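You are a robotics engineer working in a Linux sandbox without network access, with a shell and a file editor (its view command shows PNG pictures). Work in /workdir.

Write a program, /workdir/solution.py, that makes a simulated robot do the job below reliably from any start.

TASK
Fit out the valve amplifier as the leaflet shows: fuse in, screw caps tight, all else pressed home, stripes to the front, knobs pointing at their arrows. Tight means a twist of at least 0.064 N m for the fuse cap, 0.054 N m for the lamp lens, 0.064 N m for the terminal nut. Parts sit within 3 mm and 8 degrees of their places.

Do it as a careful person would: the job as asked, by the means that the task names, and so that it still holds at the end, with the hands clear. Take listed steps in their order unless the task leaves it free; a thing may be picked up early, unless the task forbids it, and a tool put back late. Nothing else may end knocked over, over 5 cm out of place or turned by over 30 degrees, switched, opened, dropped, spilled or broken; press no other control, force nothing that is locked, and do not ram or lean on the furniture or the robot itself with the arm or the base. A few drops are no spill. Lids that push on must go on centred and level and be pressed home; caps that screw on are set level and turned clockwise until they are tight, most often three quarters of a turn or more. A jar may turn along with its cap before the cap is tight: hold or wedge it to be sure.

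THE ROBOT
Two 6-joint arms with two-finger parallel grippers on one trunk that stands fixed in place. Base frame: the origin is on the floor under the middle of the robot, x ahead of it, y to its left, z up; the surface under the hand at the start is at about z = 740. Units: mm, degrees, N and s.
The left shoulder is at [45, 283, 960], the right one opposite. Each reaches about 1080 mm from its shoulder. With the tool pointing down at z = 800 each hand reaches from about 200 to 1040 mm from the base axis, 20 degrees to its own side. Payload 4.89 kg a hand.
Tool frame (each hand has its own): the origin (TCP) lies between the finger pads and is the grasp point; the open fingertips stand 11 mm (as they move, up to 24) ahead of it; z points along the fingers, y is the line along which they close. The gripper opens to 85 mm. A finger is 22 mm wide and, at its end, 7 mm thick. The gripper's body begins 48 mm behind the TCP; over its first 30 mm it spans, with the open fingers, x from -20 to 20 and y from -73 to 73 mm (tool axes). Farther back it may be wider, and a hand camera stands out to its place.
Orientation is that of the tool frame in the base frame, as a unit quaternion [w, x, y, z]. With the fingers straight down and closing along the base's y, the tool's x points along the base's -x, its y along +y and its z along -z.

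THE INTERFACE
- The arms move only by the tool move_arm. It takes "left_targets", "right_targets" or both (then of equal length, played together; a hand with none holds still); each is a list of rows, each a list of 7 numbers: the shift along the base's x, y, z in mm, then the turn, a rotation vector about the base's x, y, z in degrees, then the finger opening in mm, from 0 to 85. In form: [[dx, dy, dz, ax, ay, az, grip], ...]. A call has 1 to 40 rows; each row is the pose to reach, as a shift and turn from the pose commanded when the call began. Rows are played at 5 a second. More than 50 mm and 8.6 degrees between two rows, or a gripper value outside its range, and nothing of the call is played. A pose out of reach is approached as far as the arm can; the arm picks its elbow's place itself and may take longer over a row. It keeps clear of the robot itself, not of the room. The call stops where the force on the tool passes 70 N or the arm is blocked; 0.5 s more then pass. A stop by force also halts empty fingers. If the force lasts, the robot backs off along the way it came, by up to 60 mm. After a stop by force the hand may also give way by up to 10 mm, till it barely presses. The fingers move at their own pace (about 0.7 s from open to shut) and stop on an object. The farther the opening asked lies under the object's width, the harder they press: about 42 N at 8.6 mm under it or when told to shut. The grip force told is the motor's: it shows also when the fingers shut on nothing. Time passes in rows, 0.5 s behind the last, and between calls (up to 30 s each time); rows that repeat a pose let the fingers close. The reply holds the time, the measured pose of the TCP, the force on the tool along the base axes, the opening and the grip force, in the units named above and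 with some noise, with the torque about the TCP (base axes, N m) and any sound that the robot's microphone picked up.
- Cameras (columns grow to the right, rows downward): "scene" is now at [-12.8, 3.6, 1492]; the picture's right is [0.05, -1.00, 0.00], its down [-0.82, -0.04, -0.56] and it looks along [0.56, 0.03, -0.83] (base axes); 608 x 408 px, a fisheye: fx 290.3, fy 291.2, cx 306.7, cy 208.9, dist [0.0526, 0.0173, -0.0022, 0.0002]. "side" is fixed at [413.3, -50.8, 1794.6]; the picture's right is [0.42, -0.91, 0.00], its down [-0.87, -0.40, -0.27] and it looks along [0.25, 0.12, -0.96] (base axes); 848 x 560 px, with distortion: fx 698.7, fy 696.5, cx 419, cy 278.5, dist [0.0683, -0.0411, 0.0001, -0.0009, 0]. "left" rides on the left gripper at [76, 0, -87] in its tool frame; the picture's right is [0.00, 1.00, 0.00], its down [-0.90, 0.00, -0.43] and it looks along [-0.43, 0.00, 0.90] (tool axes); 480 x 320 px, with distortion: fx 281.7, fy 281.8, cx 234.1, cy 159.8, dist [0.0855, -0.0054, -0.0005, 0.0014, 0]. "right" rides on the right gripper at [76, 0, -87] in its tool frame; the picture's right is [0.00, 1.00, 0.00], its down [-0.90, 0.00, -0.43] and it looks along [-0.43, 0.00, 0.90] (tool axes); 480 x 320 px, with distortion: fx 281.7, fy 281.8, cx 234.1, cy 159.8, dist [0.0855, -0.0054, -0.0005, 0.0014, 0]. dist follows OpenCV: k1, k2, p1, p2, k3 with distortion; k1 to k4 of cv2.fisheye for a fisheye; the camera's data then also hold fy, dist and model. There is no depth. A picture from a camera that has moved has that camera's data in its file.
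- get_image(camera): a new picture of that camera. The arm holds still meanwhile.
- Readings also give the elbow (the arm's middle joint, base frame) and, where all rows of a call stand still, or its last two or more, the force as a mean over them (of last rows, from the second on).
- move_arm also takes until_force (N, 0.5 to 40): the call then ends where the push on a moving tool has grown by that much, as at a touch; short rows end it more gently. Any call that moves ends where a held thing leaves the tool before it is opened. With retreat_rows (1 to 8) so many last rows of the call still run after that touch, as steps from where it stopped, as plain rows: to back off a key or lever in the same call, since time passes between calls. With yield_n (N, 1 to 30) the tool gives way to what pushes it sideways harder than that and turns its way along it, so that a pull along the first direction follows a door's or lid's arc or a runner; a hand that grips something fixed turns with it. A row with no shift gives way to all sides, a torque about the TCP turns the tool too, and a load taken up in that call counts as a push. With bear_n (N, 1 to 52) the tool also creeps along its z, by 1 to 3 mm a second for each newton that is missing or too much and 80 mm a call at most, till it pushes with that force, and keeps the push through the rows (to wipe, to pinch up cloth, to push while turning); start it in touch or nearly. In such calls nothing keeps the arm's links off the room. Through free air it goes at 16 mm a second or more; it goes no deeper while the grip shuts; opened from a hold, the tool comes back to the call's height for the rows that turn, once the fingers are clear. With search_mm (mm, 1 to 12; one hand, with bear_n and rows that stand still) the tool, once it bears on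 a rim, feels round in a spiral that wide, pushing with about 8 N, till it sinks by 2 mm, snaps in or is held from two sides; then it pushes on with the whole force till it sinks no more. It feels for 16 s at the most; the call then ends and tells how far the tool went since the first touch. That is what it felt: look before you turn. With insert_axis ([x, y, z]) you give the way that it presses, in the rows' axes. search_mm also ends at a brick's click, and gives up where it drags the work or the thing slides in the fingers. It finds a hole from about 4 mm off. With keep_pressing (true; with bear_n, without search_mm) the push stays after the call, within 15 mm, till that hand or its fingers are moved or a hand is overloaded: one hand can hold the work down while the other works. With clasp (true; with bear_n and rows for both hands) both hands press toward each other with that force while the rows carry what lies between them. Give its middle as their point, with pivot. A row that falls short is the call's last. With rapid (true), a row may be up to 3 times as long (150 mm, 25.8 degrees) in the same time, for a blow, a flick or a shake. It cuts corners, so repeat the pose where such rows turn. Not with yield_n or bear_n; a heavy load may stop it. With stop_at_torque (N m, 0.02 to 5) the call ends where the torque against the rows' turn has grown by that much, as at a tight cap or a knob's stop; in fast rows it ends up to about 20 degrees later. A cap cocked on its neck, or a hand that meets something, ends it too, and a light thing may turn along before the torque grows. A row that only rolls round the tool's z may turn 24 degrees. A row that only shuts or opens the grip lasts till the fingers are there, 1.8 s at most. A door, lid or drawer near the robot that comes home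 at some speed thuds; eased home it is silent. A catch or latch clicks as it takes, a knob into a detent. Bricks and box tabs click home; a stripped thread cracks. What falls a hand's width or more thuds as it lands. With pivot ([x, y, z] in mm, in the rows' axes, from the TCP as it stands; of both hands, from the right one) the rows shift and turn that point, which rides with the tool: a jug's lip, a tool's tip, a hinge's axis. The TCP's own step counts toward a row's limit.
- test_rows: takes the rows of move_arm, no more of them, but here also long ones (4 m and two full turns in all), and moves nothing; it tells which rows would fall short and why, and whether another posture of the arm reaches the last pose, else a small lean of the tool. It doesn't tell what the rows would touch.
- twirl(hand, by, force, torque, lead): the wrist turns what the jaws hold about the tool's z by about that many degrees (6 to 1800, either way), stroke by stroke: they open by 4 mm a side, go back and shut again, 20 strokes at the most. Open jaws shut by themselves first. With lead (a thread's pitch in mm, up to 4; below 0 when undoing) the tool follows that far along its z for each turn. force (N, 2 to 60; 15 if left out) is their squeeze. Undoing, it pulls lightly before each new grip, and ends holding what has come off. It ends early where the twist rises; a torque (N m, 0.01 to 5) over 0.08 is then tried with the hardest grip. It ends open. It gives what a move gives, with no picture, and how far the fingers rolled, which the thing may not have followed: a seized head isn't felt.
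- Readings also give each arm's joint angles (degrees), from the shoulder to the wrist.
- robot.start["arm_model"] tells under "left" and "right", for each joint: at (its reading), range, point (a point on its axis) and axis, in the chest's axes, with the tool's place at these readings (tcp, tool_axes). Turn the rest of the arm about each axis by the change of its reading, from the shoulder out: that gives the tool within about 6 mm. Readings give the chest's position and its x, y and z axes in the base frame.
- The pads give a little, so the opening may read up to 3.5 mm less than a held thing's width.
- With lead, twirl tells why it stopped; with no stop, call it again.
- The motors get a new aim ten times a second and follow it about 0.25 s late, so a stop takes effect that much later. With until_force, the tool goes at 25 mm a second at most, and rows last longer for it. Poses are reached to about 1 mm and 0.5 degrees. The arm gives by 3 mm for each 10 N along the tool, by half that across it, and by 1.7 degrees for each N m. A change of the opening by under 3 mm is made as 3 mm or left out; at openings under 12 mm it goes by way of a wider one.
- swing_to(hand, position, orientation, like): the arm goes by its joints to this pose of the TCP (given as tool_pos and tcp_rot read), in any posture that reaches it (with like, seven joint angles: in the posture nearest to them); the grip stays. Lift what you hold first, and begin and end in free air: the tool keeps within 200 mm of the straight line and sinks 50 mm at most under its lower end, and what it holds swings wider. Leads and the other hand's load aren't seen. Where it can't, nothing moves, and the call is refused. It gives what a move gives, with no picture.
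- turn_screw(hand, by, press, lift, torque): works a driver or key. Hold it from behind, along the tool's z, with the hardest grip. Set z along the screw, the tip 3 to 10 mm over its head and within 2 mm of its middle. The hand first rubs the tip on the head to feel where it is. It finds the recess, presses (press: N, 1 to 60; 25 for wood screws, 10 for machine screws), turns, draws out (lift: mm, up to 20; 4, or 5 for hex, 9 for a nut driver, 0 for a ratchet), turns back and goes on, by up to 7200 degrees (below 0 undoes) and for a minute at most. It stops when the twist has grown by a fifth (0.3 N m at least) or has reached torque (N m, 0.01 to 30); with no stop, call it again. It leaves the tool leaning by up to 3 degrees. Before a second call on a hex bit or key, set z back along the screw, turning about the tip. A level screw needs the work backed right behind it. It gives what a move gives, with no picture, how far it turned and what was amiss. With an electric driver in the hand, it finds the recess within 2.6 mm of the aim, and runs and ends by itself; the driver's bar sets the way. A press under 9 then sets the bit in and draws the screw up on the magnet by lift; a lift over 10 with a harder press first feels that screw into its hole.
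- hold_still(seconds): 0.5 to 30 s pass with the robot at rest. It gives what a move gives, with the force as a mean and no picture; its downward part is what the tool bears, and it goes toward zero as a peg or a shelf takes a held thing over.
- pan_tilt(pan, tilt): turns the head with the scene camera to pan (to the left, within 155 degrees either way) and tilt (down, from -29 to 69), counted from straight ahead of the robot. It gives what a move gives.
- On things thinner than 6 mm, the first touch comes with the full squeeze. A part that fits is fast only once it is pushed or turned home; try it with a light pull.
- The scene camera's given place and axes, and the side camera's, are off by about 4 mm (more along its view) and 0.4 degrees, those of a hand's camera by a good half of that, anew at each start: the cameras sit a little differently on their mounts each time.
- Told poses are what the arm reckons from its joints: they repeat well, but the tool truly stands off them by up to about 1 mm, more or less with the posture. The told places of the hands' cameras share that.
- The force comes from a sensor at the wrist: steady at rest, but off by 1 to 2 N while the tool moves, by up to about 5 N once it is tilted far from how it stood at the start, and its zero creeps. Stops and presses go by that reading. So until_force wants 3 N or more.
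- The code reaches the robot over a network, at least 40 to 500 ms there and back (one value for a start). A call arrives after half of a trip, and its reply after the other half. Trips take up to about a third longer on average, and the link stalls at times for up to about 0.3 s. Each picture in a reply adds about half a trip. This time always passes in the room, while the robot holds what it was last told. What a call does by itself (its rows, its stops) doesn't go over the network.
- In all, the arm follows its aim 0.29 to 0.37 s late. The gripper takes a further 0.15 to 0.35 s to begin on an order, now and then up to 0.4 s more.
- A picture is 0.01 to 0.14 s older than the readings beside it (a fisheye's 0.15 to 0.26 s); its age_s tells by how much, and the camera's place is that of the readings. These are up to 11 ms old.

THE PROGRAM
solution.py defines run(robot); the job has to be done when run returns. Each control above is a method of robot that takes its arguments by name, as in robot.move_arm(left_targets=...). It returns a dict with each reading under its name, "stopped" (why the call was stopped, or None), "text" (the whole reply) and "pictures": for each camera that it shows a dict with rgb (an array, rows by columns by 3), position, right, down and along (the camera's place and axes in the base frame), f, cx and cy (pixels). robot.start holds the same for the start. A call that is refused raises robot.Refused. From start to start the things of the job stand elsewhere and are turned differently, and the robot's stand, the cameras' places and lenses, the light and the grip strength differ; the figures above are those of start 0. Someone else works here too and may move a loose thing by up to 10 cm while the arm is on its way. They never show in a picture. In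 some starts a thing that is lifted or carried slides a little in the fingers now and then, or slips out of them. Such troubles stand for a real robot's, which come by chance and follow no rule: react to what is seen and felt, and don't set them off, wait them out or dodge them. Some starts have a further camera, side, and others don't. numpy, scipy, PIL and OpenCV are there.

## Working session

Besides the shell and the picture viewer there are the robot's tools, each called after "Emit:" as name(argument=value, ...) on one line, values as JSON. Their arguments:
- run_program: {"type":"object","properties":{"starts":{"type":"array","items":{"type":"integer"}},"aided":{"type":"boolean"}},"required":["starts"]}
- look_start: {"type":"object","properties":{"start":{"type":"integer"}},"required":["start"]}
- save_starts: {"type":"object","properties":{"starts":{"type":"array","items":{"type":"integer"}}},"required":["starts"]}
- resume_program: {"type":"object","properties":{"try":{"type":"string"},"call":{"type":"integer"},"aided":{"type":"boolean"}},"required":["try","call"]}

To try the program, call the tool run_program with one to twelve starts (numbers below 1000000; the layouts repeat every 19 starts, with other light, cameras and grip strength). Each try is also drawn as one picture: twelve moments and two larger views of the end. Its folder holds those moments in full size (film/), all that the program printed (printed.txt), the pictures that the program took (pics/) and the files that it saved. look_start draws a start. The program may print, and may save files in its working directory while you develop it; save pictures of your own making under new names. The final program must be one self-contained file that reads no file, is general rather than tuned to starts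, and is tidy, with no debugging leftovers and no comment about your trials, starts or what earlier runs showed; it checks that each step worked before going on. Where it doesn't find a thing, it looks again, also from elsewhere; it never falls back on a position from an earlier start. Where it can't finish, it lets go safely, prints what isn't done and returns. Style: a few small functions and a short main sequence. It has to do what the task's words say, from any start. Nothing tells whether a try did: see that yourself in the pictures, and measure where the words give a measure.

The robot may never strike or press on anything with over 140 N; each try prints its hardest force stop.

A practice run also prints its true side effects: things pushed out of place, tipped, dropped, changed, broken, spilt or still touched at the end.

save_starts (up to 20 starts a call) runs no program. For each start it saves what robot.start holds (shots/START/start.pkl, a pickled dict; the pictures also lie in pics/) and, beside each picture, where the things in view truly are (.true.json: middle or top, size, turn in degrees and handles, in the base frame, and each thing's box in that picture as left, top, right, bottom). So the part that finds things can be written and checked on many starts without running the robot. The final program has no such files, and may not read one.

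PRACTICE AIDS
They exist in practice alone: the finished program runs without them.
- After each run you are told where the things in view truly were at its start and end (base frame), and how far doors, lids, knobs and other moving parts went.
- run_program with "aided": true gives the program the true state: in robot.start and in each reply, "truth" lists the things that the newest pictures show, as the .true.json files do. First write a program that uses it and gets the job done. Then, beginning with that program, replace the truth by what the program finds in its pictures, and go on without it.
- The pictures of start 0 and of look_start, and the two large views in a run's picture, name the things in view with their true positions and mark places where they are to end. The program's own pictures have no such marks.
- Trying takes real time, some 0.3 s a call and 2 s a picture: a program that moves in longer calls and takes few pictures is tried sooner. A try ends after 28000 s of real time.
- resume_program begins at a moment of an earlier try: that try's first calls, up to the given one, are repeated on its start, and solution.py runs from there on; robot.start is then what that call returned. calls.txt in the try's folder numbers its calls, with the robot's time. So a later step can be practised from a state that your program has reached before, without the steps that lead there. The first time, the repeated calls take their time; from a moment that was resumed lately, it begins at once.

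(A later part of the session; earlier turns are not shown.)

```bash
cd /workdir/dev; cat f_bench.py g_plan.py
```

```text
# ---------------------------------------------------------------- the bench

SURVEY_ROWS = [[(440, y, 1010, 0, 0) for y in (437, 312, 187, 62)],
               [(630, y, 1010, 0, 0) for y in (62, 187, 312, 437)],
               [(850, 350, 1010, -90, 0), (830, 110, 1010, -100, 0), (850, 150, 1010, 80, 0)]]
SCAN_ROW = [(610, y, 1110, 0, 25) for y in range(50, 800, 100)]
CRUISE = 940.0
DECK_LOOKS = [(130, -25, 0), (90, 0, 0), (0, 0, 50), (0, 20, -50), (-90, 0, 0), (-130, -25, 0)]


class Clutter:
    """Whatever else stands on the bench, as columns under the points that a scan found.

    Just behind the farthest of them a wall is reckoned with, and things that may hang on it.
    """
    PITCH, LOW, SHAPE = 7.0, np.array([200, -950, TABLE]), np.array([150, 272, 60])

    def __init__(self, points):
        x, y, z = self.cells(points)
        tops = np.full(self.SHAPE[:2], -1)
        np.maximum.at(tops, (x, y), z)
        tops[[0, -1]] = tops[:, [0, -1]] = -1
        free = np.arange(self.SHAPE[2]) > tops[..., None]
        far = int(np.percentile(x, 99.5)) if len(x) else self.SHAPE[0] - 1
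        free[far + 5:] = free[far:, :, -4:] = False
        self.room = distance_transform_edt(free, self.PITCH).astype(np.float32)

    def cells(self, points):
        return tuple(np.moveaxis(((points - self.LOW) / self.PITCH).round().astype(int).clip(0, self.SHAPE - 1), -1, 0))

    def distance(self, points):
        return self.room[self.cells(points)]


class Bench:
    """What is known of the things on the bench, and how the hands get about among them."""

    def __init__(self, robot):
        self.arms = [Arm(robot, "left"), Arm(robot, "right")]
        self.active = None
        self.chassis = self.rack = self.area = None
        self.cloud = np.zeros((0, 3))
        self.clutter = Clutter(self.cloud)
        self.loose = []         # the parts that wait
        self.fitted = []        # the seats that are done
        self.attempts = Counter()
        self.first_views, self.first_parts = [], []
        self.doubts = []        # sightings that did not bear a closer look

    def fixtures(self):
        known = [(self.chassis, CHASSIS), (self.rack, [RACK])]
        return [solid.moved(place) for place, solids in known if place is not None for solid in solids]

    def solids(self, without=None):
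        parts = self.loose + [Part(seat.kind, seat.place(self.chassis)) for seat in self.fitted]
        return self.fixtures() + [solid for part in parts if part is not without for solid in part.solids()]

    def room(self, arm, stances, gap, solids, load=(), enough=12.0, leeway=0.0):
        """How far the hand, its wrist and its load stay from everything, for each stance; below 0 if out of reach."""
        room = np.where(arm.leeway(stances) > leeway, enough, -99.0)
        if room.max(initial=0) > 0:
            tools, balls = tool_pose(stances[room > 0]), np.vstack([hand_balls(round(gap)), *load])
            points = np.concatenate([carry(tools, balls[:, :3]), arm.links(tools)[0]], 1)
            radii = np.r_[balls[:, 3], 60, 60, 65]
            free = np.minimum(points[..., 2] - TABLE, self.clutter.distance(points)) - radii
            room[room > 0] = np.minimum(free, clearance(solids + TRUNK, points, radii, enough)).min(1)
        return room

    def route(self, arm, goal):
        """The corners of the lowest free way to the goal."""
        start, goal, solids = arm.stance, arm.unwound(goal), self.solids()
        load = [solid.moved(inverse(arm.tool) @ pose(-sag * UP)).balls()
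                for solid in (arm.load.solids() if arm.load else ()) for sag in (0, 12)]
        leeway = min(0, arm.leeway(start), arm.leeway(goal)) - 4

        def room(a, b):
            return self.room(arm, between(a, b, 10, 5), arm.gap, solids, load, leeway=leeway).min()

        def way_out(end, height):
            """The stance at that height over the end, if the way between them is free."""
            over = arm.within_reach(raised(end, max(height - end[2], 0)))
            return over if room(end, over) > np.clip(room(end, end) - 3, -50, 1) else None

        lowest = min(start[2], goal[2])
        if (lowest > CRUISE or np.linalg.norm((goal - start)[:2]) < 60) and room(start, goal) > 9:
            return [goal]
        for height in np.arange(lowest if load else max(lowest, CRUISE), 1130, 15):
            up, over = way_out(start, height), way_out(goal, height)
            if up is not None and over is not None and room(up, over) > 9:
                return [up, over, goal]
        hub = np.r_[520, 150 * arm.sign, 1050, (start[3] + goal[3]) / 2, 0]
        up, over = (next((way for way in (way_out(end, height) for height in np.arange(1050, TABLE, -15))
                          if way is not None and room(way, hub) > 9), None) for end in (start, goal))
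        if up is None or over is None:
            raise Trouble(f"no free way for the {arm.side} arm")
        return [up, hub, over, goal]

    def travel(self, arm, goal, grip=None):
        """Take the arm to the goal, with the other one out of its way."""
        if self.active not in (None, arm):
            self.park(self.active)
        self.active = arm
        if grip is not None and grip < arm.grip:
            arm.set_grip(grip)
        for corner in self.route(arm, goal):
            if np.abs(corner - arm.stance).max() > 1.5:
                arm.glide(corner)
        if grip is not None and grip > arm.grip:
            arm.set_grip(grip)

    def park(self, arm):
        self.active = arm
        self.travel(arm, arm.mirrored(PARKED))
        self.active = None

    def look_from(self, arm, stance):
        self.travel(arm, arm.within_reach(stance), 85)
        return arm.look()

    def look_at(self, point, toward, distance, without=None):
        """A picture of the point, from as near to that direction and distance as a hand can get."""
        solids, options = self.solids(without), []
        heading, lean, away = np.array(list(product(range(-180, 180, 15), range(-30, 31, 15), distance + np.arange(0, 160, 50)))).T
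        stances = np.c_[np.zeros((len(away), 3)), heading, lean]
        cameras = tool_pose(stances) @ MOUNT
        back = -cameras[:, :3, :3] @ unit(np.array([0, -0.08, 1]))
        stances[:, :3] = point + back * away[:, None] - cameras[:, :3, 3]
        sight = point + back[:, None] * np.arange(15, distance, 6)[:, None]
        hidden = (np.minimum(clearance(solids, sight), self.clutter.distance(sight)).min(1) / -8 + 1).clip(0, 2)
        cost = np.degrees(np.arccos((back @ unit(toward)).clip(-1, 1))) + 0.15 * away + 0.1 * np.abs(lean) + 30 * hidden
        for arm in self.arms:
            room = np.min([self.room(arm, raised(stances, share * (CRUISE - stances[:, 2]).clip(0)), 85, self.solids(),
                                     enough=15, leeway=-40 * share) for share in (0, 1)], 0)
            total = cost + arm.strain(stances) + 12 * (arm is not self.active) + 1000 * (room < 14)
            options.append((total.min(), arm, stances[total.argmin()]))
        total, arm, stance = min(options, key=lambda option: option[0])
        if total > 1000:
            raise Trouble("no hand gets a look there")
        return self.look_from(arm, stance)

    def survey(self):
        """Look over the whole bench, and find the chassis, the rack and the parts that are still to go in."""
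        first = self.area is None
        rows = SURVEY_ROWS + [SCAN_ROW] * first
        for arm in self.arms:
            self.park(arm)
        halves = [[[self.look_from(arm, arm.mirrored(s)) for s in row] for row in rows] for arm in self.arms]
        rows = [sorted(left + right, key=lambda view: view.eye[1]) for left, right in zip(*halves)]
        views = rows[0] + rows[1] + rows[2]
        chassis = find_plate(views, DECK_MARKS)
        rack = None if chassis is None else find_plate(views, RACK_MARKS, [s.moved(chassis) for s in CHASSIS])
        if rack is None:
            raise Trouble("the chassis or the rack is not to be seen")
        self.chassis = chassis
        self.put_rack(rack)
        if first:
            self.loose = [Part(kind, rack @ upright(at, 180), keyed=True) for kind, *at in RACK_STOCK]
            self.sift(scan([rows[0], rows[1], rows[3]]))
            for arm in reversed(self.arms):
                self.set_up_camera(arm)
            self.sift(scan([rows[0], rows[1], rows[3]]))
            self.put_rack(fit(views, lambda eye: RACK_MARKS, rack, PLATE_MOVES, 4, self.fixtures()[:-1])[0])
        self.take_stock(views)
        self.sift(self.cloud)
        if first:
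            corners = [solid.corners() for solid in self.solids()]
            self.area = Delaunay(np.vstack(corners)[:, :2])
            self.first_views, self.first_parts = views, [replace(part) for part in self.loose]

    def put_rack(self, rack):
        """Take note of the rack's pose. What stands in it goes along; parts that stand in nothing are forgotten."""
        self.loose = [part for part in self.loose if part.place[2, 3] > TABLE + 3 and not part.lies
                      and self.doubts_on(part) < 2]
        for part in self.loose:
            if RACK.moved(self.rack).distance(part.place[:3, 3]) < 2:
                part.place = rack @ inverse(self.rack) @ part.place
        self.rack = rack

    def sift(self, cloud):
        """Strike the points of known things from a scan, which leaves the clutter."""
        if len(cloud):
            self.cloud = cloud[clearance(self.solids(), cloud * [1, 1, 0] + UP * (TABLE + 10)) > 14]
        self.clutter = Clutter(self.cloud)

    def set_up_camera(self, arm):
        middle, views = self.chassis[:3, 3], []
        for turn, lean, aside in DECK_LOOKS:
            heading = bearing(middle - arm.shoulder) + turn * arm.sign
            place = middle + aside * self.chassis[:3, 0] - (3 * lean + 20) * spoke(heading)
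            stances = np.array([arm.within_reach(np.r_[place[:2], z, heading, lean]) for z in range(930, 1050, 20)])
            views.append(self.look_from(arm, stances[(self.room(arm, stances, 85, self.solids()) > 11).argmax()]))
        self.chassis = calibrate(views, self.chassis)

    def take_stock(self, views):
        """Find the parts that are still missing: on the table, or else on the rack or the chassis."""
        wanted = Counter(seat.kind for seat in SEATS if seat not in self.fitted) - Counter(part.kind for part in self.loose)
        slabs = self.fixtures()[0], self.fixtures()[-1]
        floors = [(TABLE, BENCH, lambda grid: clearance(slabs, grid + UP) > 5)]
        for slab in slabs[::-1][:2 if self.first_views else 1]:
            corners = slab.corners()
            floors.append((corners[:, 2].max(), (corners.min(0), corners.max(0)), lambda grid, s=slab: s.distance(grid) < 1))
        rated = []
        for floor, spread, allowed in floors:
            solids = [solid for solid in self.solids() if solid.corners()[:, 2].max() > floor + 3]
            rated += [(self.merit(part, views), part) for part in spot_parts(views, list(+wanted), floor, spread, allowed, solids)]
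            self.adopt(rated, wanted, 0.06)
        self.adopt(rated, wanted, 0.015)

    def adopt(self, rated, wanted, least):
        for merit, part in sorted(rated, key=lambda pair: -pair[0]):
            if wanted[part.kind] > 0 and merit > least and clearance(self.solids(), part.middle[None])[0] > 0.6 * part.kind.radius:
                wanted[part.kind] -= 1
                self.loose.append(part)

    def doubts_on(self, part):
        return sum(map(part.matches, self.doubts))

    def merit(self, part, views):
        """How far a sighting is to be trusted."""
        top = np.r_[part.middle[:2], part.top]
        sights = [top + np.outer(np.arange(35, 400, 5), unit(view.eye - top)) for view in part.best_of(views)]
        merit = part.quality * part.score * np.mean([self.clutter.distance(sight).min() > 4 for sight in sights])
        if merit < 0.06:
            return 0
        side, chassis_side = carry(inverse(self.rack), [part.middle, self.chassis[:3, 3]])[:, 1]
        beyond_rack = side * np.sign(chassis_side) < -100
        remote = np.linalg.norm(part.middle - self.chassis[:3, 3]) > 550
        unusual = part.lies != (part.kind in (CAN, CAPACITOR)) and part.kind is not FUSE_CAP
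        merit *= 0.5 ** sum([beyond_rack, remote, unusual, 1.5 * self.doubts_on(part)])
        return merit * 0.4 * (part.kind.tint is not None) if self.is_stranger(part) else merit

    def is_stranger(self, part):
        """Whether the sighting is of something that was there from the first, and was not one of the parts."""
        if not self.first_views or any(map(part.matches, self.first_parts)):
            return False
        then = replace(part)
        then.refit(part.best_of(self.first_views), 2)
        return then.quality > 0.7 * part.quality


# ---------------------------------------------------------------- planning

@dataclass
class Move:
    """Take the part with this stance, and bring it to the target pose."""
    arm: Arm
    pick: np.ndarray
    width: float
    opening: float
    target: np.ndarray
    cost: float


def grasps(part):
    """Rows of stance, width, cost and span for all the ways in which the fingers may take the part where it is."""
    kind, ways, place = part.kind, [], part.flipped() if part.inverted else part.place
    width, length = 2 * kind.radius, kind.height + kind.pins
    if part.lies:
        top = bearing(place[:3, 2])
        for share, turn, lean in product((0.5, 0.62, 0.38, 0.75), (0, 180), (0, 15, 25, 35, 45, 55, -15, -25, -35, -45, -55)):
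            ways.append((share * kind.height, top + turn, lean, width, 8 * abs(share - 0.55), width))
        for skew, turn, lean in product((15, -15, 30, -30), (0, 180), (0, 10, -10)):
            span = (width + 22 * abs(spoke(skew)[1])) / spoke(skew)[0]
            ways.append((kind.height / 2, top + turn + skew, lean, width, 6 + abs(skew) / 5, span))
        for turn, lean in product((90, -90), range(-30, 31, 5)) if length < 72 else ():
            ways.append((length / 2 - kind.pins, top + turn, lean, length, 4, length))
    else:
        leans = (35, -35, 55, -55) if part.inverted else (0, 2, -2, 4, -4) if kind.lead else (0, 8, -8, 20, -20)
        for hold, turn, lean in product(kind.holds, np.arange(kind.flats / 2, 360, kind.flats or 15), leans):
            cost = 3 * kind.holds.index(hold) + 3 * (lean != 0) + abs(lean) / (2 if kind.lead else 8)
            ways.append((hold, bearing(place[:3, 0]) + turn, lean, width, cost, width))
    along, heading, lean, width, cost, span = np.array(ways, float).T
    corner, cosine = 11 * np.abs(np.sin(np.radians(lean))), np.cos(np.radians(lean))
    depth = np.minimum(7, (kind.radius - min(2.5, kind.radius / 2) - corner) / cosine) if part.lies else 0
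    stances = np.c_[carry(place, np.outer(along if part.lies else along + corner, UP)), heading, lean]
    return np.c_[backed(stances, fingertip(width) - depth), width, cost, span]


def settled(part, stance):
    """The part's pose once the fingers have shut on it, which draws a lying part into line with them."""
    skew = wrap(stance[3] - bearing(part.place[:3, 2]), 90) * part.lies
    return upright(part.middle, skew) @ pose(-part.middle) @ part.place


def standoff(stance, gap, top):
    """How far the hand has to draw back for its fingertips to be well over the level top."""
    lean = np.radians(stance[..., 4])
    return (top + 12 + 11 * np.abs(np.sin(lean)) - stance[..., 2]) / np.cos(lean) + fingertip(gap)


def access(bench, arm, stances, gap, top, lift, solids, turns=()):
    """The room that the hand has at each stance, when it draws back from there, when it lifts and when it turns."""
    room = bench.room(arm, stances, gap, solids)
    ways = [(backed(stances, share * standoff(stances, gap, top)), 0) for share in (1, 0.6, 0.3)] + [(raised(stances, lift), 0)]
    for way, leeway in ways + [(stances + [0, 0, 0, turn, 0], -15) for turn in turns]:
        room[room > 0] = np.minimum(room[room > 0], bench.room(arm, way[room > 0], gap, solids, leeway=leeway))
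    return room


def crowding(room):
    return np.where(room > 1.2, 30 / room.clip(1.2, 10), np.inf)


def possible_picks(bench, arm, part, solids):
    """Rows of stance, width, cost and opening for the grasps that the arm can get at."""
    rows, picks = grasps(part), []
    for span, spare in product(np.unique(rows[:, 7]), (14, 7)):
        some, opening = rows[rows[:, 7] == span], min(max(span + spare, 15), 85)
        room = access(bench, arm, some[:, :5], opening, part.top, part.lift, solids)
        cost = some[:, 6] + crowding(room) + arm.strain(some[:, :5]) + 4 * (spare < 10) + (arm is not bench.active)
        cost += 6 * (np.abs(wrap(some[:, None, :5] - arm.tried)) < [25, 25, 25, 20, 12]).all(2).sum(1)
        picks.append(np.c_[some[:, :6], cost, np.full(len(some), opening)])
    picks = np.vstack(picks)
    return picks[np.isfinite(picks[:, 6])]


def moves_to(bench, arm, part, picks, goal, solids, seat=None):
    """The moves that bring the part to where goal is and into its posture, cheapest first."""
    kind = part.kind
    tilts = (0,) if goal.lies == part.lies else (-90, 90)
    index, turn, tilt = np.array(list(product(range(len(picks)), range(0, 360, 15), tilts)), int).reshape(-1, 3).T
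    holds = (inverse(tool_pose(picks[:, :5])) @ [settled(part, pick) for pick in picks])[index]
    headings = picks[index, 3] + turn + (0 if part.lies else bearing(goal.place[:3, 0]) - bearing(part.place[:3, 0]))
    puts = np.c_[np.zeros((len(index), 3)), wrap(headings), picks[index, 4] + tilt]
    targets = tool_pose(puts) @ holds
    puts[:, :3] = goal.middle - carry(targets, UP[None] * kind.height / 2)[:, 0]
    targets[:, :3, 3] += puts[:, :3]
    cost = picks[index, 6] + np.abs(puts[:, 4]) / 20
    fits = (np.abs(targets[:, 2, 2] - goal.place[2, 2]) < 0.1) & (np.abs(puts[:, 4]) < 66)
    if seat and kind.period and part.keyed:
        fits &= np.abs(wrap(turn, kind.period)) < 1
        cost += 4 * ((holds[:, :3, 0] @ [1, 0, 0] < 0.55) & bool(kind.mark) & (not kind.flats))
    for width in np.unique(picks[:, 5]):
        some = np.flatnonzero(fits & (picks[index, 5] == width))
        _, sample, same = np.unique(puts[some].round(), axis=0, return_index=True, return_inverse=True)
        stances = puts[some[sample]]
        lift, turns = (seat.hover, range(-STROKE, 0, 30) if seat.turns else ()) if seat else (goal.lift, ())
        room = access(bench, arm, stances, width + 9, goal.top, lift, solids, turns)
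        cost[some] += (crowding(room) + arm.strain(stances))[same.ravel()]
    order = [i for i in np.argsort(cost) if fits[i] and np.isfinite(cost[i])]
    _, firsts = np.unique(np.round(bearing(targets[order, :3, 2 if goal.lies else 0]) / 45), return_index=True)
    return [Move(arm, picks[index[i], :5], *picks[index[i], [5, 7]], targets[i], cost[i]) for i in np.take(order, np.sort(firsts))]


def open_spots(bench, near, solids):
    """A few places among the known things, clear of the table's front edge and with much room round them."""
    spots = level_grid(*BENCH, TABLE, 15).reshape(-1, 3)
    for toward_edge in (0, 50):
        spots = spots[bench.area.find_simplex(spots[:, :2] - (toward_edge, 0)) >= 0]
    room = np.minimum(clearance(solids, spots + 10 * UP, enough=100), bench.clutter.distance(spots + 10 * UP))
    worth, chosen = np.where(room > 40, room - 0.1 * np.linalg.norm(spots - near, axis=1), -np.inf), []
    while len(chosen) < 6 and np.isfinite(worth.max()):
        chosen.append(spots[worth.argmax()])
        worth[np.linalg.norm(spots - chosen[-1], axis=1) < 80] = -np.inf
    return chosen


def resting_places(bench, part, seat, lies, solids):
    """Where the part may wait between two grasps: on the table, or with its pins in a hole of the rack."""
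    kind = part.kind
    if kind.pins and not lies:
        holes = RACK_HOLES if kind is CAPACITOR else [(x, y, z) for k, x, y, z in RACK_STOCK if k is kind]
        rests = [Part(kind, bench.rack @ upright(hole)) for hole in holes]
        return [rest for rest in rests if clearance(solids, rest.middle[None])[0] > kind.radius]
    spots = open_spots(bench, (part.middle + seat.place(bench.chassis)[:3, 3]) / 2, solids)
    return [Part(kind, lying_pose(kind, spot + UP * kind.radius, 0) if lies else upright(spot)) for spot in spots]


def first_move(bench, part, seat, regrasps, solids):
    """The first move of a way into the seat with so many regrasps, or None."""
    if regrasps < part.lies + 2 * part.inverted:
        return None
    picks = [(arm, possible_picks(bench, arm, part, solids)) for arm in bench.arms]

    def moves(goal, seat=None):
        found = [move for arm, rows in picks if len(rows) for move in moves_to(bench, arm, part, rows, goal, solids, seat)]
        return sorted(found, key=lambda move: move.cost)[:4]

    if not regrasps:
        return next(iter(moves(Part(part.kind, seat.place(bench.chassis)), seat)), None)
    rests = resting_places(bench, part, seat, part.inverted or part.lies and regrasps > 1, solids)
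    for move in sorted((move for rest in rests for move in moves(rest)), key=lambda move: move.cost)[:12]:
        if first_move(bench, Part(part.kind, move.target, keyed=part.keyed and not part.lies), seat, regrasps - 1, solids):
            return move
```

```bash
cd /workdir/dev; cat h_skills.py i_main.py z_dev.py; cat t52.py
```

```text
# ---------------------------------------------------------------- looking closely

PLAIN = 0.3     # the contrast from which a stripe or pointer counts as seen


def locate(bench, part, views):
    """Correct a loose part's pose by close views."""
    solids, seen = bench.solids(part), replace(part)
    if seen.refit(views, 6, solids) < 15 or seen.quality < 0.2:
        bench.doubts.append(replace(part))
        raise Trouble(f"the {part.kind.name} is not where it was seen")
    part.place = seen.place


def read_mark(part, view, solids, fine=True):
    """Turn a standing part's pose to where the view shows its mark; returns how squarely that was seen, 0 to 1."""
    if part.lies or part.inverted or not part.kind.mark:
        return 0
    contrast, turn = part.mark_in(view, solids)
    turned = part.place @ upright(0, turn)
    square = abs(unit((view.eye - part.middle)[:2]) @ turned[:2, 0]) * (contrast > PLAIN)
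    if square > 0.8 and fine or square > 0 and (abs(turn) > 12 or not part.keyed):
        part.place, part.keyed = turned, True
    return square


def find_mark(bench, part):
    """Go round a standing part until its mark has been seen from straight ahead."""
    front, glimpses = bearing(np.array([300, 0, 0]) - part.middle), 0
    for angle in (0, 120, -120, 60, -60, 180, 0):
        side = part.place[:3, 0] if part.keyed else spoke(front + angle)
        if part.kind.flats:
            side = 0.4 * side * np.sign(side @ spoke(front))
        view = bench.look_at(part.middle, UP + 1.2 * side, 150, part)
        locate(bench, part, [view])
        square = read_mark(part, view, bench.solids(part))
        glimpses += square > 0
        if square > 0.8 or glimpses > 1:
            return
    bench.doubts.append(replace(part))
    raise Trouble(f"the mark of the {part.kind.name} is not to be seen")


def find_bottom(bench, part):
    """Look at both ends of a lying part: its top is the plainer one."""
    views = [bench.look_at(part.middle, UP + side * part.place[:3, 2], 160, part) for side in (-1, 1)]
    locate(bench, part, views)
    part.place = max(part.place, part.flipped(), key=lambda place: Part(part.kind, place).pattern(views, bench.solids(part)))


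def refit_chassis(bench, view, covers):
    """The chassis's pose as this very view shows it, which takes out the arm's own error."""
    covers = covers + [solid for solid in bench.solids()[1:]]
    moves = np.vstack([SLIDING, SHIFTS[2]]) * [[1], [1], [0.3], [0.4]]
    chassis, quality, seen = fit([view], lambda eye: DECK_MARKS, bench.chassis, moves, 3, covers=covers)
    if seen > 25 and quality < 0.3:
        raise Trouble("the chassis is not where it was seen")
    return chassis if seen > 25 else bench.chassis


# ---------------------------------------------------------------- handling

DABS = [(0, 0), (2, 0), (-2, 0), (0, 2), (0, -2), (4, 0), (-4, 0), (2, 2), (2, -2), (-2, 2), (-2, -2)]


def take_hold(bench, part, move):
    """Shut the fingers on the part as planned; declines if a last look shows it to lie otherwise."""
    arm, planned = move.arm, replace(part)
    arm.tried = np.vstack([arm.tried, move.pick])
    bench.travel(arm, backed(move.pick, standoff(move.pick, move.opening, part.top)), move.opening)
    view = arm.look()
    locate(bench, part, [view])
    read_mark(part, view, bench.solids(part))
    if np.linalg.norm(part.middle - planned.middle) > 3 or np.linalg.norm(turn_between(planned.place, part.place)) > 8:
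        arm.tried = arm.tried[:-1]
        return False
    pick = stance_of(part.place @ inverse(planned.place) @ tool_pose(move.pick))
    arm.glide(backed(pick, standoff(pick, move.opening, part.top)))
    if arm.feel(pick, 6, 4):
        raise Trouble(f"the fingers met something on their way to the {part.kind.name}")
    arm.set_grip(0)
    if not -4.5 < arm.gap - move.width < 3:
        arm.set_grip(move.opening)
        bench.doubts.append(replace(part))
        raise Trouble(f"the fingers did not close on the {part.kind.name}")
    bench.loose.remove(part)
    arm.load, arm.origin = part, settled(part, pick)
    arm.hold = pose(carry(inverse(arm.tool), pick[:3]) * [1, 0, 1]) @ inverse(tool_pose(pick)) @ arm.origin
    return True


def lift(arm):
    if arm.feel(raised(arm.stance, arm.load.lift), 30, 4):
        raise Trouble(f"the {arm.load.kind.name} sticks")


def lower_into(arm, tries, slack, snaps=False):
    """Feel the held part down to within slack of a place. Each try names one, and how widely to search round it."""
    def has_entered():
        return arm.snapped or -3 < arm.stance[2] - goal[2] < slack or arm.is_caught()

    kind, hover = arm.load.kind, arm.stance[2]
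    for place, spread in tries:
        goal = arm.stance_for(place)
        arm.glide(raised(goal, hover - goal[2]))
        arm.snapped = False
        arm.sink(goal[2], 9 if snaps and kind.pins else 5)
        entered = has_entered()
        if spread and not entered:
            arm.search(spread)
            entered = has_entered()
        if entered and snaps and not arm.snapped:
            arm.sink(goal[2], 18, 1)
            entered = has_entered()
        if entered:
            return
        arm.rise(hover - arm.stance[2])
    raise Trouble(f"the {kind.name} does not go in")


def release(bench, arm, place):
    """Leave the held part at this pose: open the fingers, and draw them back gently."""
    part, arm.load = arm.load, None
    part.place, part.keyed = place, part.keyed and not part.lies
    bench.loose.append(part)
    arm.set_grip(max(arm.gap + 9, 15))
    arm.glide(backed(arm.stance, standoff(arm.stance, arm.gap, part.top)), 3 if part.lies else 15)


def set_down(bench, arm, place):
    """Stand or lay the held part on the table, or put its pins in a hole of the rack."""
    rest, goal = Part(arm.load.kind, place), arm.stance_for(place)
    bench.travel(arm, raised(goal, rest.lift))
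    if rest.lift > 14:
        lower_into(arm, [(pose(upright(0, goal[3])[:3, :2] @ dab) @ place, 0) for dab in DABS], 7)
    else:
        arm.sink(goal[2] - 6, 4)
    release(bench, arm, pose((arm.load.middle - rest.middle) * [1, 1, 0]) @ place)


def screw_tight(bench, arm, seat):
    """Turn the held part down its thread until the twist has risen in two strokes running."""
    part, arm.load, stops = arm.load, None, 0
    bench.loose.append(part)
    for _ in range(int(360 * (seat.turns + 3) / STROKE)):
        stops = stops + 1 if arm.stroke(part.kind.lead) else 0
        if stops == 2:
            part.place, part.seated = seat.place(bench.chassis), True
            return arm.rise(standoff(arm.stance, arm.gap, part.top + seat.slack))
    raise Trouble(f"the {part.kind.name} does not screw down")


def install(bench, arm, seat, target):
    """Bring the held part into its seat and make it fast."""
    part = arm.load
    bench.attempts[seat] += 1
    bench.travel(arm, raised(arm.stance_for(seat.place(bench.chassis, target)), seat.hover))
    view = arm.look()
    home = seat.place(refit_chassis(bench, view, part.solids()), target)
    if part.kind.pins:
        read_mark(part, view, [], fine=False)
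        arm.hold = inverse(arm.tool) @ part.place
    turned = [(home @ upright(0, turn), 3) for turn in (7, -7) if part.kind.pins]
    lower_into(arm, [(home, 3), (home, 6)] + turned, seat.slack, seat.snaps)
    if seat.turns:
        screw_tight(bench, arm, seat)
    else:
        part.seated = True
        release(bench, arm, home)


def fingertip_over(bench, point, solids, way=0 * UP):
    """The arm and the stance that best set the shut fingertips on the point and can go that way from there."""
    heading, lean = np.array(list(product(range(0, 360, 15), (0, 8, -8, 16, -16, 25, -25))), float).T
    stances = np.c_[np.tile(point, (len(lean), 1)), heading, lean]
    stances[:, :3] -= (tool_pose(stances)[:, :3, 0] * 9 * np.sign(lean)[:, None])
    stances, options = backed(stances, fingertip(0)), []
    for arm in bench.arms:
        room = np.min([bench.room(arm, stances + np.r_[shift, 0, 0], 0, solids) for shift in (-2 * UP, 30 * UP, way)], 0)
        cost = crowding(room) + arm.strain(stances) + np.abs(lean) + 4 * (arm is not bench.active)
        cost += np.abs(wrap(heading - arm.stance[3])) / 200 + np.abs(spoke(heading + 90) @ way) / 5
        options.append((cost.min(), arm, stances[cost.argmin()]))
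    cost, arm, stance = min(options, key=lambda option: option[0])
    if not np.isfinite(cost):
        raise Trouble("no fingertip gets there")
    return arm, stance


def press(bench, part, seat, force):
    """Press on the top of the part in its seat; returns how far above home it stands."""
    top = carry(seat.place(bench.chassis), UP * seat.kind.height)
    arm, stance = fingertip_over(bench, top, [s for s in bench.solids(part) if s.distance(top) > 12])
    bench.travel(arm, raised(stance, seat.slack + 15), 0)
    height = arm.sink(stance[2], force)
    arm.rise(seat.slack + 15 - height)
    return height


def is_home(bench, part, seat):
    """Feel whether the seated part is home, pressing it there if it is a push fit, and see where a knob points."""
    for force in (25, 36) if seat.snaps else (4,):
        height = press(bench, part, seat, force)
        if height < 3:
            break
    if height < -3:
        bench.loose.remove(part)
        raise Trouble(f"the {part.kind.name} is not in its seat")
    if part.kind is KNOB:
        find_mark(bench, part)
    part.seated = height < 3 and (part.kind is not KNOB or abs(turn_between(seat.place(bench.chassis), part.place)[2]) < 5)
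    part.place = pose(UP * height * (height > 3)) @ part.place
    return part.seated


def inspect(bench):
    """Look over the fitted parts. Those that do not show plainly have to be checked again."""
    middle = carry(bench.chassis, UP * DECK)
    views = [bench.look_at(middle, UP + bench.chassis[:3, :3] @ side, 230) for side in ((-0.3, -0.5, 0), (0.3, -0.5, 0), (0, 0.3, 0))]
    for seat in [seat for seat in bench.fitted if seat.kind not in (FUSE, DRIVER)]:
        seen = Part(seat.kind, seat.place(bench.chassis))
        seen.refit(views, 0, [solid for solid in bench.solids() if np.hypot(*(solid.at[:2, 3] - seen.middle[:2])) > 5])
        if seen.quality < 0.28:
            bench.fitted.remove(seat)
            bench.loose.append(Part(seat.kind, seat.place(bench.chassis), keyed=True, seated=True))


def roll_out(bench, part):
    """Roll or drag a hemmed-in part toward more room, under the shut fingertips."""
    def room_toward(way):
        points = part.middle + np.array([far * way + high * UP for far in (20, 40, 60) for high in (0, 70)])
        return np.minimum(clearance(solids, points, enough=80), bench.clutter.distance(points)).sum()

    solids = bench.solids(part)
    way = max(spoke(bearing(part.place[:3, 2]) + np.arange(0, 360, 90)), key=room_toward)
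    start = part.middle + UP * part.kind.radius - 7 * way
    arm, stance = fingertip_over(bench, start, solids, 30 * way)
    bench.travel(arm, raised(stance, 20), 0)
    arm.sink(stance[2], 3, 1)
    arm.feel(arm.stance + np.r_[30 * way - UP, 0, 0], 12)
    arm.rise(20)
    part.place = nudged(part.place, np.r_[15 * way, 0, 0, 0])


def let_go(bench):
    """After a trouble: put back what the hand holds, and draw the hand clear."""
    arm = bench.active
    if arm is None:
        return
    with suppress(Trouble):
        arm.glide(raised(arm.stance, 20) if arm.load else backed(arm.stance, 40), 10)
    with suppress(Trouble):
        if arm.load:
            set_down(bench, arm, arm.origin)
    with suppress(Trouble):
        if arm.load:
            arm.sink(TABLE, 4, 3)
            release(bench, arm, arm.load.place)


# ---------------------------------------------------------------- the job

def advance(bench, part, seat):
    """Bring the part into its seat, or else one step nearer to it. Tells whether the part was moved."""
    plans = ((regrasps, first_move(bench, part, seat, regrasps, bench.solids(part))) for regrasps in range(3))
    regrasps, move = next((plan for plan in plans if plan[1]), (0, None))
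    if move is None and not part.lies:
        bench.doubts.append(replace(part))
        raise Trouble(f"the {part.kind.name} cannot be brought to its seat")
    if move is None:
        roll_out(bench, part)
    elif not take_hold(bench, part, move):
        return False
    elif seat.turns and seat.holds(part, bench.chassis):
        screw_tight(bench, move.arm, seat)
    elif regrasps:
        lift(move.arm)
        set_down(bench, move.arm, move.target)
    else:
        lift(move.arm)
        install(bench, move.arm, seat, move.target)
    return True


def fill(bench, seat):
    """See one part home in this seat."""
    parts = [part for part in bench.loose if part.kind is seat.kind]
    if not parts:
        raise Trouble(f"no {seat.kind.name} is to be seen")
    part = min(parts, key=lambda part: (not seat.holds(part, bench.chassis), bench.doubts_on(part), part.lies, part.middle[0]))
    moved = True
    if bench.attempts[seat] % 3 == 2 and part.kind in (FUSE_CAP, CAPACITOR, CAN) and part.place[2, 3] < TABLE + DECK - 5:
        part.place = part.flipped()     # it has failed twice, so it may be standing on its head
    for _ in range(12):
        if part.seated and is_home(bench, part, seat):
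            bench.loose.remove(part)
            return bench.fitted.append(seat)
        if part.lies and moved:
            find_bottom(bench, part)
        elif part.kind.mark and not (part.lies or part.inverted or part.keyed):
            find_mark(bench, part)
        moved = advance(bench, part, seat)
    raise Trouble(f"the {seat.kind.name} does not get home")


def fill_all(bench):
    for seat in SEATS:
        if seat not in bench.fitted:
            fill(bench, seat)


def run(robot):
    bench = Bench(robot)
    for _ in range(20):
        try:
            bench.survey()
            fill_all(bench)
            inspect(bench)
            fill_all(bench)
            break
        except (Trouble, robot.Refused) as trouble:
            print(f"Looking again: {trouble}.")
            let_go(bench)
    for arm in bench.arms:
        with suppress(Trouble):
            bench.park(arm)
    undone = [seat.kind.name for seat in SEATS if seat not in bench.fitted]
    print("Not done: " + ", ".join(undone) if undone else "The amplifier is fitted out.")


# ================================================================ DEV ONLY
import pickle, json, os, sys, time, traceback, functools
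np.set_printoptions(precision=1, suppress=True, linewidth=200)
CFG = json.load(open('/workdir/dev/cfg.json'))
LOG = open('log.txt', 'w'); META = open('views.pkl', 'wb')
class D: n = 0; t = 0; depth = 0; truth = []; bench = None; troubles = 0; T0 = time.time(); tag = ''
def log(*a): print(f'{D.n:4d} {D.t:6.0f} ' + ' ' * D.depth, *a, file=LOG, flush=True)
NAMES = {'knob': 'pointer knob', 'capacitor': 'filter capacitor', 'fuse': 'cartridge fuse', 'rectifier': 'rectifier valve'}
def centre(p): return carry(p.place, UP * (p.kind.height - p.kind.pins) / 2)
def vs(p):
    name = NAMES.get(p.kind.name, p.kind.name)
    ts = [t for t in D.truth if t['name'] == name or ('nut' in name and 'nut' in t['name'])]
    s = f"{p.kind.name} {centre(p)} {'L%.0f' % bearing(p.place[:3, 2]) if p.lies else 'S%.0f' % bearing(p.place[:3, 0])} q{p.quality:.2f}"
    if ts:
        t = min(ts, key=lambda t: np.linalg.norm(t['centre'] - centre(p)))
        s += f" | err {centre(p) - t['centre']} " + (f"yaw {t['yaw']:.0f}" if p.lies else f"dyaw {wrap(bearing(p.place[:3, 0]) - 90 - t['yaw']):.0f}") + f" tilt {t['tilt']}"
    return s
class Proxy:
    def __init__(s, r): s.r = r; s.start = r.start; s.Refused = r.Refused
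    def __getattr__(s, k):
        f = getattr(s.r, k)
        def g(**o):
            r = f(**o); D.n += 1; D.t = r.get('t', D.t)
            if k == 'get_image': D.truth = r.get('truth', []); p = dict(r['pictures'][o['camera']]); p['jpg'] = cv2.imencode('.jpg', p.pop('rgb'), [cv2.IMWRITE_JPEG_QUALITY, 98, cv2.IMWRITE_JPEG_SAMPLING_FACTOR, cv2.IMWRITE_JPEG_SAMPLING_FACTOR_444])[1]; D.pic = p
            if r.get('heard'): log('heard', r['heard'])
            if k == 'twirl': log('twirl', r[o['hand'] + '_contact_force'], r.get('fingers rolled'), r.get('strokes'), (r['stopped'] or '')[:80], r[o['hand'] + '_tool_pos'], r[o['hand'] + '_joint angles'][-1])
            elif 'search_mm' in o: log('search', [k for k in o if 'targ' in k][0][:1], r[[k for k in o if 'targ' in k][0][:-7] + 'tool_pos'], r[[k for k in o if 'targ' in k][0][:-7] + 'contact_force'], (r['stopped'] or '').split(':')[-1].split(';')[0], [v for k, v in r.items() if 'went' in k])
            elif r.get('stopped') and 'until_force' not in o: log('STOP', r['stopped'][:200])
            D.last = r
            return r
        return g
def watch(owner, name, before=None, after=None):
    f = getattr(owner, name) if owner else globals()[name]
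    @functools.wraps(f)
    def g(*a, **o):
        if before: log(name, before(*a, **o)); D.depth += 1
        old, D.tag = D.tag, name if not owner else D.tag
        try: r = f(*a, **o)
        finally: D.depth -= bool(before); D.tag = old
        if after:
            s = after(r, *a, **o)
            if s is not None: log(name, '->', s)
        return r
    setattr(owner, name, g) if owner else globals().__setitem__(name, g)
def dump(p): return p.kind.name, p.place.copy()
def _look(v, arm):
    b = D.bench
    pickle.dump(dict(n=D.n, pic=D.pic, side=arm.side, tool=arm.tool, gap=arm.gap, mount=arm.mount, tag=D.tag, truth=D.truth, chassis=b.chassis, rack=b.rack,
                     loose=[dump(p) for p in b.loose], fitted=[SEATS.index(s) for s in b.fitted], load=arm.load and dump(arm.load)), META); META.flush()
def _fill(b, seat):
    D.bench = b
    st = dict(n=D.n, chassis=b.chassis, rack=b.rack, cloud=b.cloud, area=b.area.points, loose=[(*dump(p), p.keyed) for p in b.loose], fitted=[SEATS.index(s) for s in b.fitted],
              arms=[(a.mount, a.grip) for a in b.arms], active=b.active and b.arms.index(b.active))
    pickle.dump(st, open(f'state{D.n}.pkl', 'wb'))
    return f'=========== {SEATS.index(seat)} {seat.kind.name} real {time.time() - D.T0:.0f} cpu {time.process_time():.0f}'
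def _let(b):
    D.troubles += 1; e = sys.exc_info()[1]
    log('TROUBLE', e, [f'{f.name}' for f in traceback.extract_tb(e.__traceback__) if f.name != 'g'])
    log('last reply:', D.last['text'][:300].replace('\n', ' '))
    if D.troubles > CFG.get('troubles', 3): raise SystemExit
    return ''
def _chassis(r, b, v, c):
    t = [t for t in D.truth if 'chassis' in t['name']]
    return f"{(r - b.chassis)[:3, 3]} {wrap(bearing(r[:3, 0]) - bearing(b.chassis[:3, 0])):.1f} q{D.fit[1]:.2f} n{D.fit[2]}" + (f" err {r[:2, 3] - t[0]['centre'][:2]}" if t else '') + ' HELD ' + vs(v.arm.load) + f' gap {v.arm.gap}'
def _init(r, b, robot): D.bench = b
watch(Bench, '__init__', None, _init)
watch(Arm, 'look', None, _look)
watch(None, 'fit', None, lambda r, *a, **o: setattr(D, 'fit', r))
watch(Bench, 'survey', lambda b: '', lambda r, b: f"chassis {b.chassis[:2, 3]} {bearing(b.chassis[:3, 0]):.1f} rack {b.rack[:2, 3]} {bearing(b.rack[:3, 0]):.1f} cloud {len(b.cloud)} " + '; '.join(f"{p.kind.name} {p.middle[0]:.0f},{p.middle[1]:.0f}{'L' * int(p.lies)} {p.score:.2f}*{p.quality:.2f}" for p in b.loose if p.score).replace('screening ', ''))
watch(Bench, 'merit', None, lambda r, b, p, v: f'{p.kind.name} {p.middle} {p.lies} {r:.2f}' if r > .05 else None)
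watch(None, 'fill', _fill)
watch(None, 'let_go', _let)
watch(Part, 'refit', None, lambda r, p, *a, **o: f'{vs(p)} n{r}' if D.tag in ('locate', 'inspect') else None)
watch(None, 'locate'); watch(None, 'find_mark', lambda *a: ''); watch(None, 'find_bottom', lambda *a: '', lambda r, b, p: vs(p))
watch(Part, 'mark_in', None, lambda r, *a: f'{r[0]:.2f} {r[1]:.1f}')
watch(Part, 'pattern', None, lambda r, *a: f'{r}'[:5])
watch(None, 'refit_chassis', None, _chassis)
watch(None, 'is_home', None, lambda r, b, p, s: f'{r} ' + vs(p))
watch(None, 'take_hold', lambda b, p, m: f'{m.arm.side} {m.pick} w{m.width:.0f} o{m.opening:.0f} c{m.cost:.1f} to {m.target[:3, 3]}')
watch(None, 'set_down', lambda b, a, p: f'{a.stance_for(p)}')
watch(None, 'install', lambda *a: '')
watch(None, 'roll_out', lambda b, p: vs(p))
watch(Arm, 'sink', None, lambda r, a, l, f, *x: f"{r:.1f} F{f} {a.stance} {D.last[a.side + '_contact_force']}")
watch(None, 'press', lambda *a: ''); watch(None, 'inspect', lambda *a: '')
_play = Arm.follow; D.forces = []
def play(a, *x, **o):
    r = _play(a, *x, **o); D.forces = D.forces[-2:] + [a.force]; return r
Arm.follow = play
watch(Arm, 'is_caught', None, lambda r, a: f'{r} {(D.forces[1] - D.forces[0]) @ a.tool[:3, 1]:.1f} {D.forces[0]} {D.forces[1]}')
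_run = run
def run(robot):
    if CFG.get('state'):
        st = pickle.load(open(CFG['state'], 'rb')); K = {s.kind.name: s.kind for s in SEATS}; real = Bench.survey; D.n = st['n']
        def once(b):
            Bench.survey = real
            b.chassis, b.rack, b.cloud, b.area = st['chassis'], st['rack'], st['cloud'], Delaunay(st['area']); b.clutter = Clutter(b.cloud)
            b.loose = [Part(K[k], p, kd) for k, p, kd in st['loose']]; b.fitted = [SEATS[i] for i in st['fitted']]
            for a, (m, g) in zip(b.arms, st['arms']): a.mount, a.grip = m, g
            b.active = None if st['active'] is None else b.arms[st['active']]
        Bench.survey = once
    if CFG.get('seats'): SEATS[:] = [SEATS[i] for i in CFG['seats']]
    try: _run(Proxy(robot))
    except SystemExit: print('dev stop')
    except Exception: log(traceback.format_exc()); print(traceback.format_exc()[-400:])
    log(f'END real {time.time() - D.T0:.0f} cpu {time.process_time():.0f}')
from vw import *
import collections
H=pickle.load(open('/workdir/held.pkl','rb'))
R=collections.defaultdict(list)
def est(m,v,reach=12):
    p=S.Part(K[m['load'][0]],m['load'][1]); out=lambda e:S.lathe_outline(p.kind.profile,e)
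    ahead=S.spoke(S.stance_of(m['tool'])[3]); side=m['tool'][:3,1]
    mv=np.array([[*ahead,0,0,0],[0,0,1,0,0,0],[*(0.15*side),0,0,0]])
    _,q0,n0=S.fit([v],out,p.place,mv*0.01,0)
    pl,q,n=S.fit([v],out,S.nudged(p.place,np.array([0,0,-4.,0,0,0])),mv,reach)
    d=pl[:3,3]-p.place[:3,3]
    return d@ahead,d[2],q0,q,n,ahead
for m in H:
    if m['err'] is not None and m['tt']['tilt']>90: continue
    v=view(m); dx,dz,q0,q,n,ahead=est(m,v)
    e=m['err'] if m['err'] is not None else np.zeros(3)
    R[m['load'][0]].append((dx-e@ahead,dz-e[2],q0,q,n,e@ahead,e[2],int(m['dir'].split('start')[1]),m['n']))
np.set_printoptions(precision=2,suppress=True,linewidth=200)
for k,r in R.items():
    r=np.array(r); print(k,len(r),'dx err pct',np.percentile(r[:,0],[1,10,50,90,99]),'dz',np.percentile(r[:,1],[1,10,50,90,99]),'q0',np.percentile(r[:,2],[1,10,50]),'n',np.median(r[:,4]))
    for x in r[(np.abs(r[:,5])>2)|(np.abs(r[:,6])>4)]: print('    slid',x)
```

```bash
cd /workdir/dev; cat t54.py; echo ----; cat t50.py; echo ----; cat vw.py; echo ---; cat st.py; cat sub.py; ls ../runs | tail -30 | tr '\n' ' '; cat ../ctx.sh 2>/dev/null || cat ctx.sh
```

```text
from vw import *
import re
T=[]
for f in sorted(glob.glob('/workdir/runs/02[789]_start*/log.txt')):
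    L=[l for l in open(f) if 'pattern ->' in l]; M=None
    for a,b in zip(L[::2],L[1::2]):
        x,y=float(a.split()[-1]),float(b.split()[-1]); n=int(a.split()[0])
        if max(x,y)<1.8*min(x,y) or max(x,y)<0.16:
            M=M or metas(f[:-8]); ks=[k for k in M if k<=n][-2:]; print(f[14:-8],n,x,y)
            T+=[tile(M[k],True,250,1.6) for k in ks]
mont(T,6)
----
import re,glob,collections,numpy as np
n=0; R=collections.defaultdict(list)
for f in sorted(glob.glob('/workdir/runs/02[1-9]_start*/log.txt')+glob.glob('/workdir/runs/03*_start*/log.txt')):
    L=open(f).read().split('\n')
    for i,l in enumerate(L):
        m=re.search(r'HELD ([a-z ]+) \[.*?err \[(.*?)\] dyaw (\S+) tilt (\S+) gap (\S+)',l)
        if m:
            e=np.array(m[2].split(),float); n+=1; dy=float(m[3]); k=m[1]
            if k=='driver valve': dy=(dy+45)%90-45
            if k not in('knob','capacitor','rectifier','output valve','driver valve'): dy=0
            mk=re.search(r'mark_in -> (\S+) (\S+)',L[i+1])
            if mk and float(mk[1])>0.3 and k!='knob': R[k].append(round(float(mk[2])+dy,1))
            if np.hypot(*e[:2])>2.2 or abs(e[2])>3 or abs(dy)>4 or float(m[4])>2: print(f[14:-8],l.split()[0],k,e,'dyaw',dy,'tilt',m[4],'gap',m[5],'|',L[i+1+bool(mk)].split('->')[-1][:10])
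print(n)
for k in R: print(k,len(R[k]),sorted(R[k]))
----
from dv import *
PARTS=('a_core','b_solid','c_things','d_arm','e_parts','f_bench','g_plan','h_skills','i_main')
S=load(*PARTS); K={s.kind.name:s.kind for s in S.SEATS}
def rd(r): return r if '/' in r else glob.glob(f'/workdir/runs/{r.split(":")[0].zfill(3)}_start{r.split(":")[1]}')[0]
def metas(r):
    f=open(rd(r)+'/views.pkl','rb'); out={}
    while True:
        try: m=pickle.load(f); m['dir']=rd(r); out[m['n']]=m
        except EOFError: break
    if 'pic' in m: return out
    fs=[(f[:-5],json.load(open(f))) for f in sorted(glob.glob(rd(r)+'/pics/*_[lr]*t.json'),key=lambda f:int(os.path.basename(f).split('_')[0]))]; i=0
    for m in out.values():
        e=(m['tool']@S.MOUNT)[:3,3]; j=i
        while j<len(fs) and np.linalg.norm(e-fs[j][1]['position'])>1.5: j+=1
        if j<len(fs): m['file']=fs[j][0]; i=j+1
    return out
def view(m):
    if 'pic' in m: p=dict(m['pic']); p['rgb']=cv2.imdecode(p['jpg'],1)
    else: b=m['file']; p=json.load(open(b+'.json')); p['rgb']=cv2.imread(b+'.png')[...,::-1]
    v=S.View(p,types.SimpleNamespace(mount=m['mount'],tool=m['tool'],gap=m['gap'],side=m['side'])); v.name=f"{m['dir'].split('start')[1]}:{m['n']}"; return v
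def parts(m): return [S.Part(K[k],p) for k,p in m['loose']+([m['load']] if m['load'] else [])]
def focus(m,v):
    if m['load']: return S.Part(K[m['load'][0]],m['load'][1])
    return min(parts(m),key=lambda p:np.linalg.norm(v.project(p.middle)-(240,140)))
def tile(m,over=True,size=300,sc=3,part=None):
    v=view(m); p=part or focus(m,v)
    return draw(S,v,[(lambda e:S.lathe_outline(p.kind.profile,e),p.place)] if over else [],sc,crop=(p.middle,size) if size else None)
if __name__=='__main__':
    M=metas(sys.argv[1]); o=dict(a.split('=') for a in sys.argv[2:] if '=' in a); ns=[int(a) for a in sys.argv[2:] if '=' not in a]
    mont([tile(M[min(k for k in M if k>=n)],int(o.get('over',1)),int(o.get('size',300)),float(o.get('sc',3))) for n in ns],int(o.get('cols',4)))
---
from vw import *
def state(r,i=0):
    fs=sorted(glob.glob(rd(r)+'/state*.pkl'),key=lambda f:int(f.split('state')[-1][:-4])); f=fs[i] if i<40 else rd(r)+f'/state{i}.pkl'
    st=pickle.load(open(f,'rb')); s=int(rd(r).split('start')[-1])
    rob=types.SimpleNamespace(start=pickle.load(open(f'/workdir/shots/{s%19}/start.pkl','rb'))); b=S.Bench(rob)
    b.chassis,b.rack,b.cloud,b.area=st['chassis'],st['rack'],st['cloud'],S.Delaunay(st['area']); c=b.cloud; b.cloud=c[(c[:,2]<940)|(S.cKDTree(c).query(c-100*S.UP)[0]<60)]; b.clutter=S.Clutter(b.cloud)
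    b.loose=[S.Part(K[k],p,kd) for k,p,kd in st['loose']]; b.fitted=[S.SEATS[i] for i in st['fitted']]; return b
def sub(f,a,b,n=1):
    f='/workdir/dev/'+f; s=open(f).read(); assert s.count(a)>=1,(f,a); open(f,'w').write(s.replace(a,b) if n==0 else s.replace(a,b,n))
def cut(f,a,b,new):
    f='/workdir/dev/'+f; s=open(f).read(); i=s.index(a); j=s.index(b,i) if b else len(s); open(f,'w').write(s[:i]+new+s[j:])
027_start51 027_start55 027_start57 027_start59 027_start72 027_start75 028_start58 028_start60 028_start63 028_start65 028_start67 028_start69 028_start71 028_start73 028_start76 028_start78 028_start91 028_start94 029_start110 029_start113 029_start77 029_start79 029_start80 029_start81 029_start83 029_start84 029_start85 029_start87 029_start89 029_start93 #!/bin/bash
# ctx.sh run start [before]
f=/workdir/runs/$(printf %03d $1)_start$2/log.txt
grep -v "merit\|end_shade" $f | cut -c1-${4:-230} | grep -B${3:-14} -A1 "TROUBLE"
```

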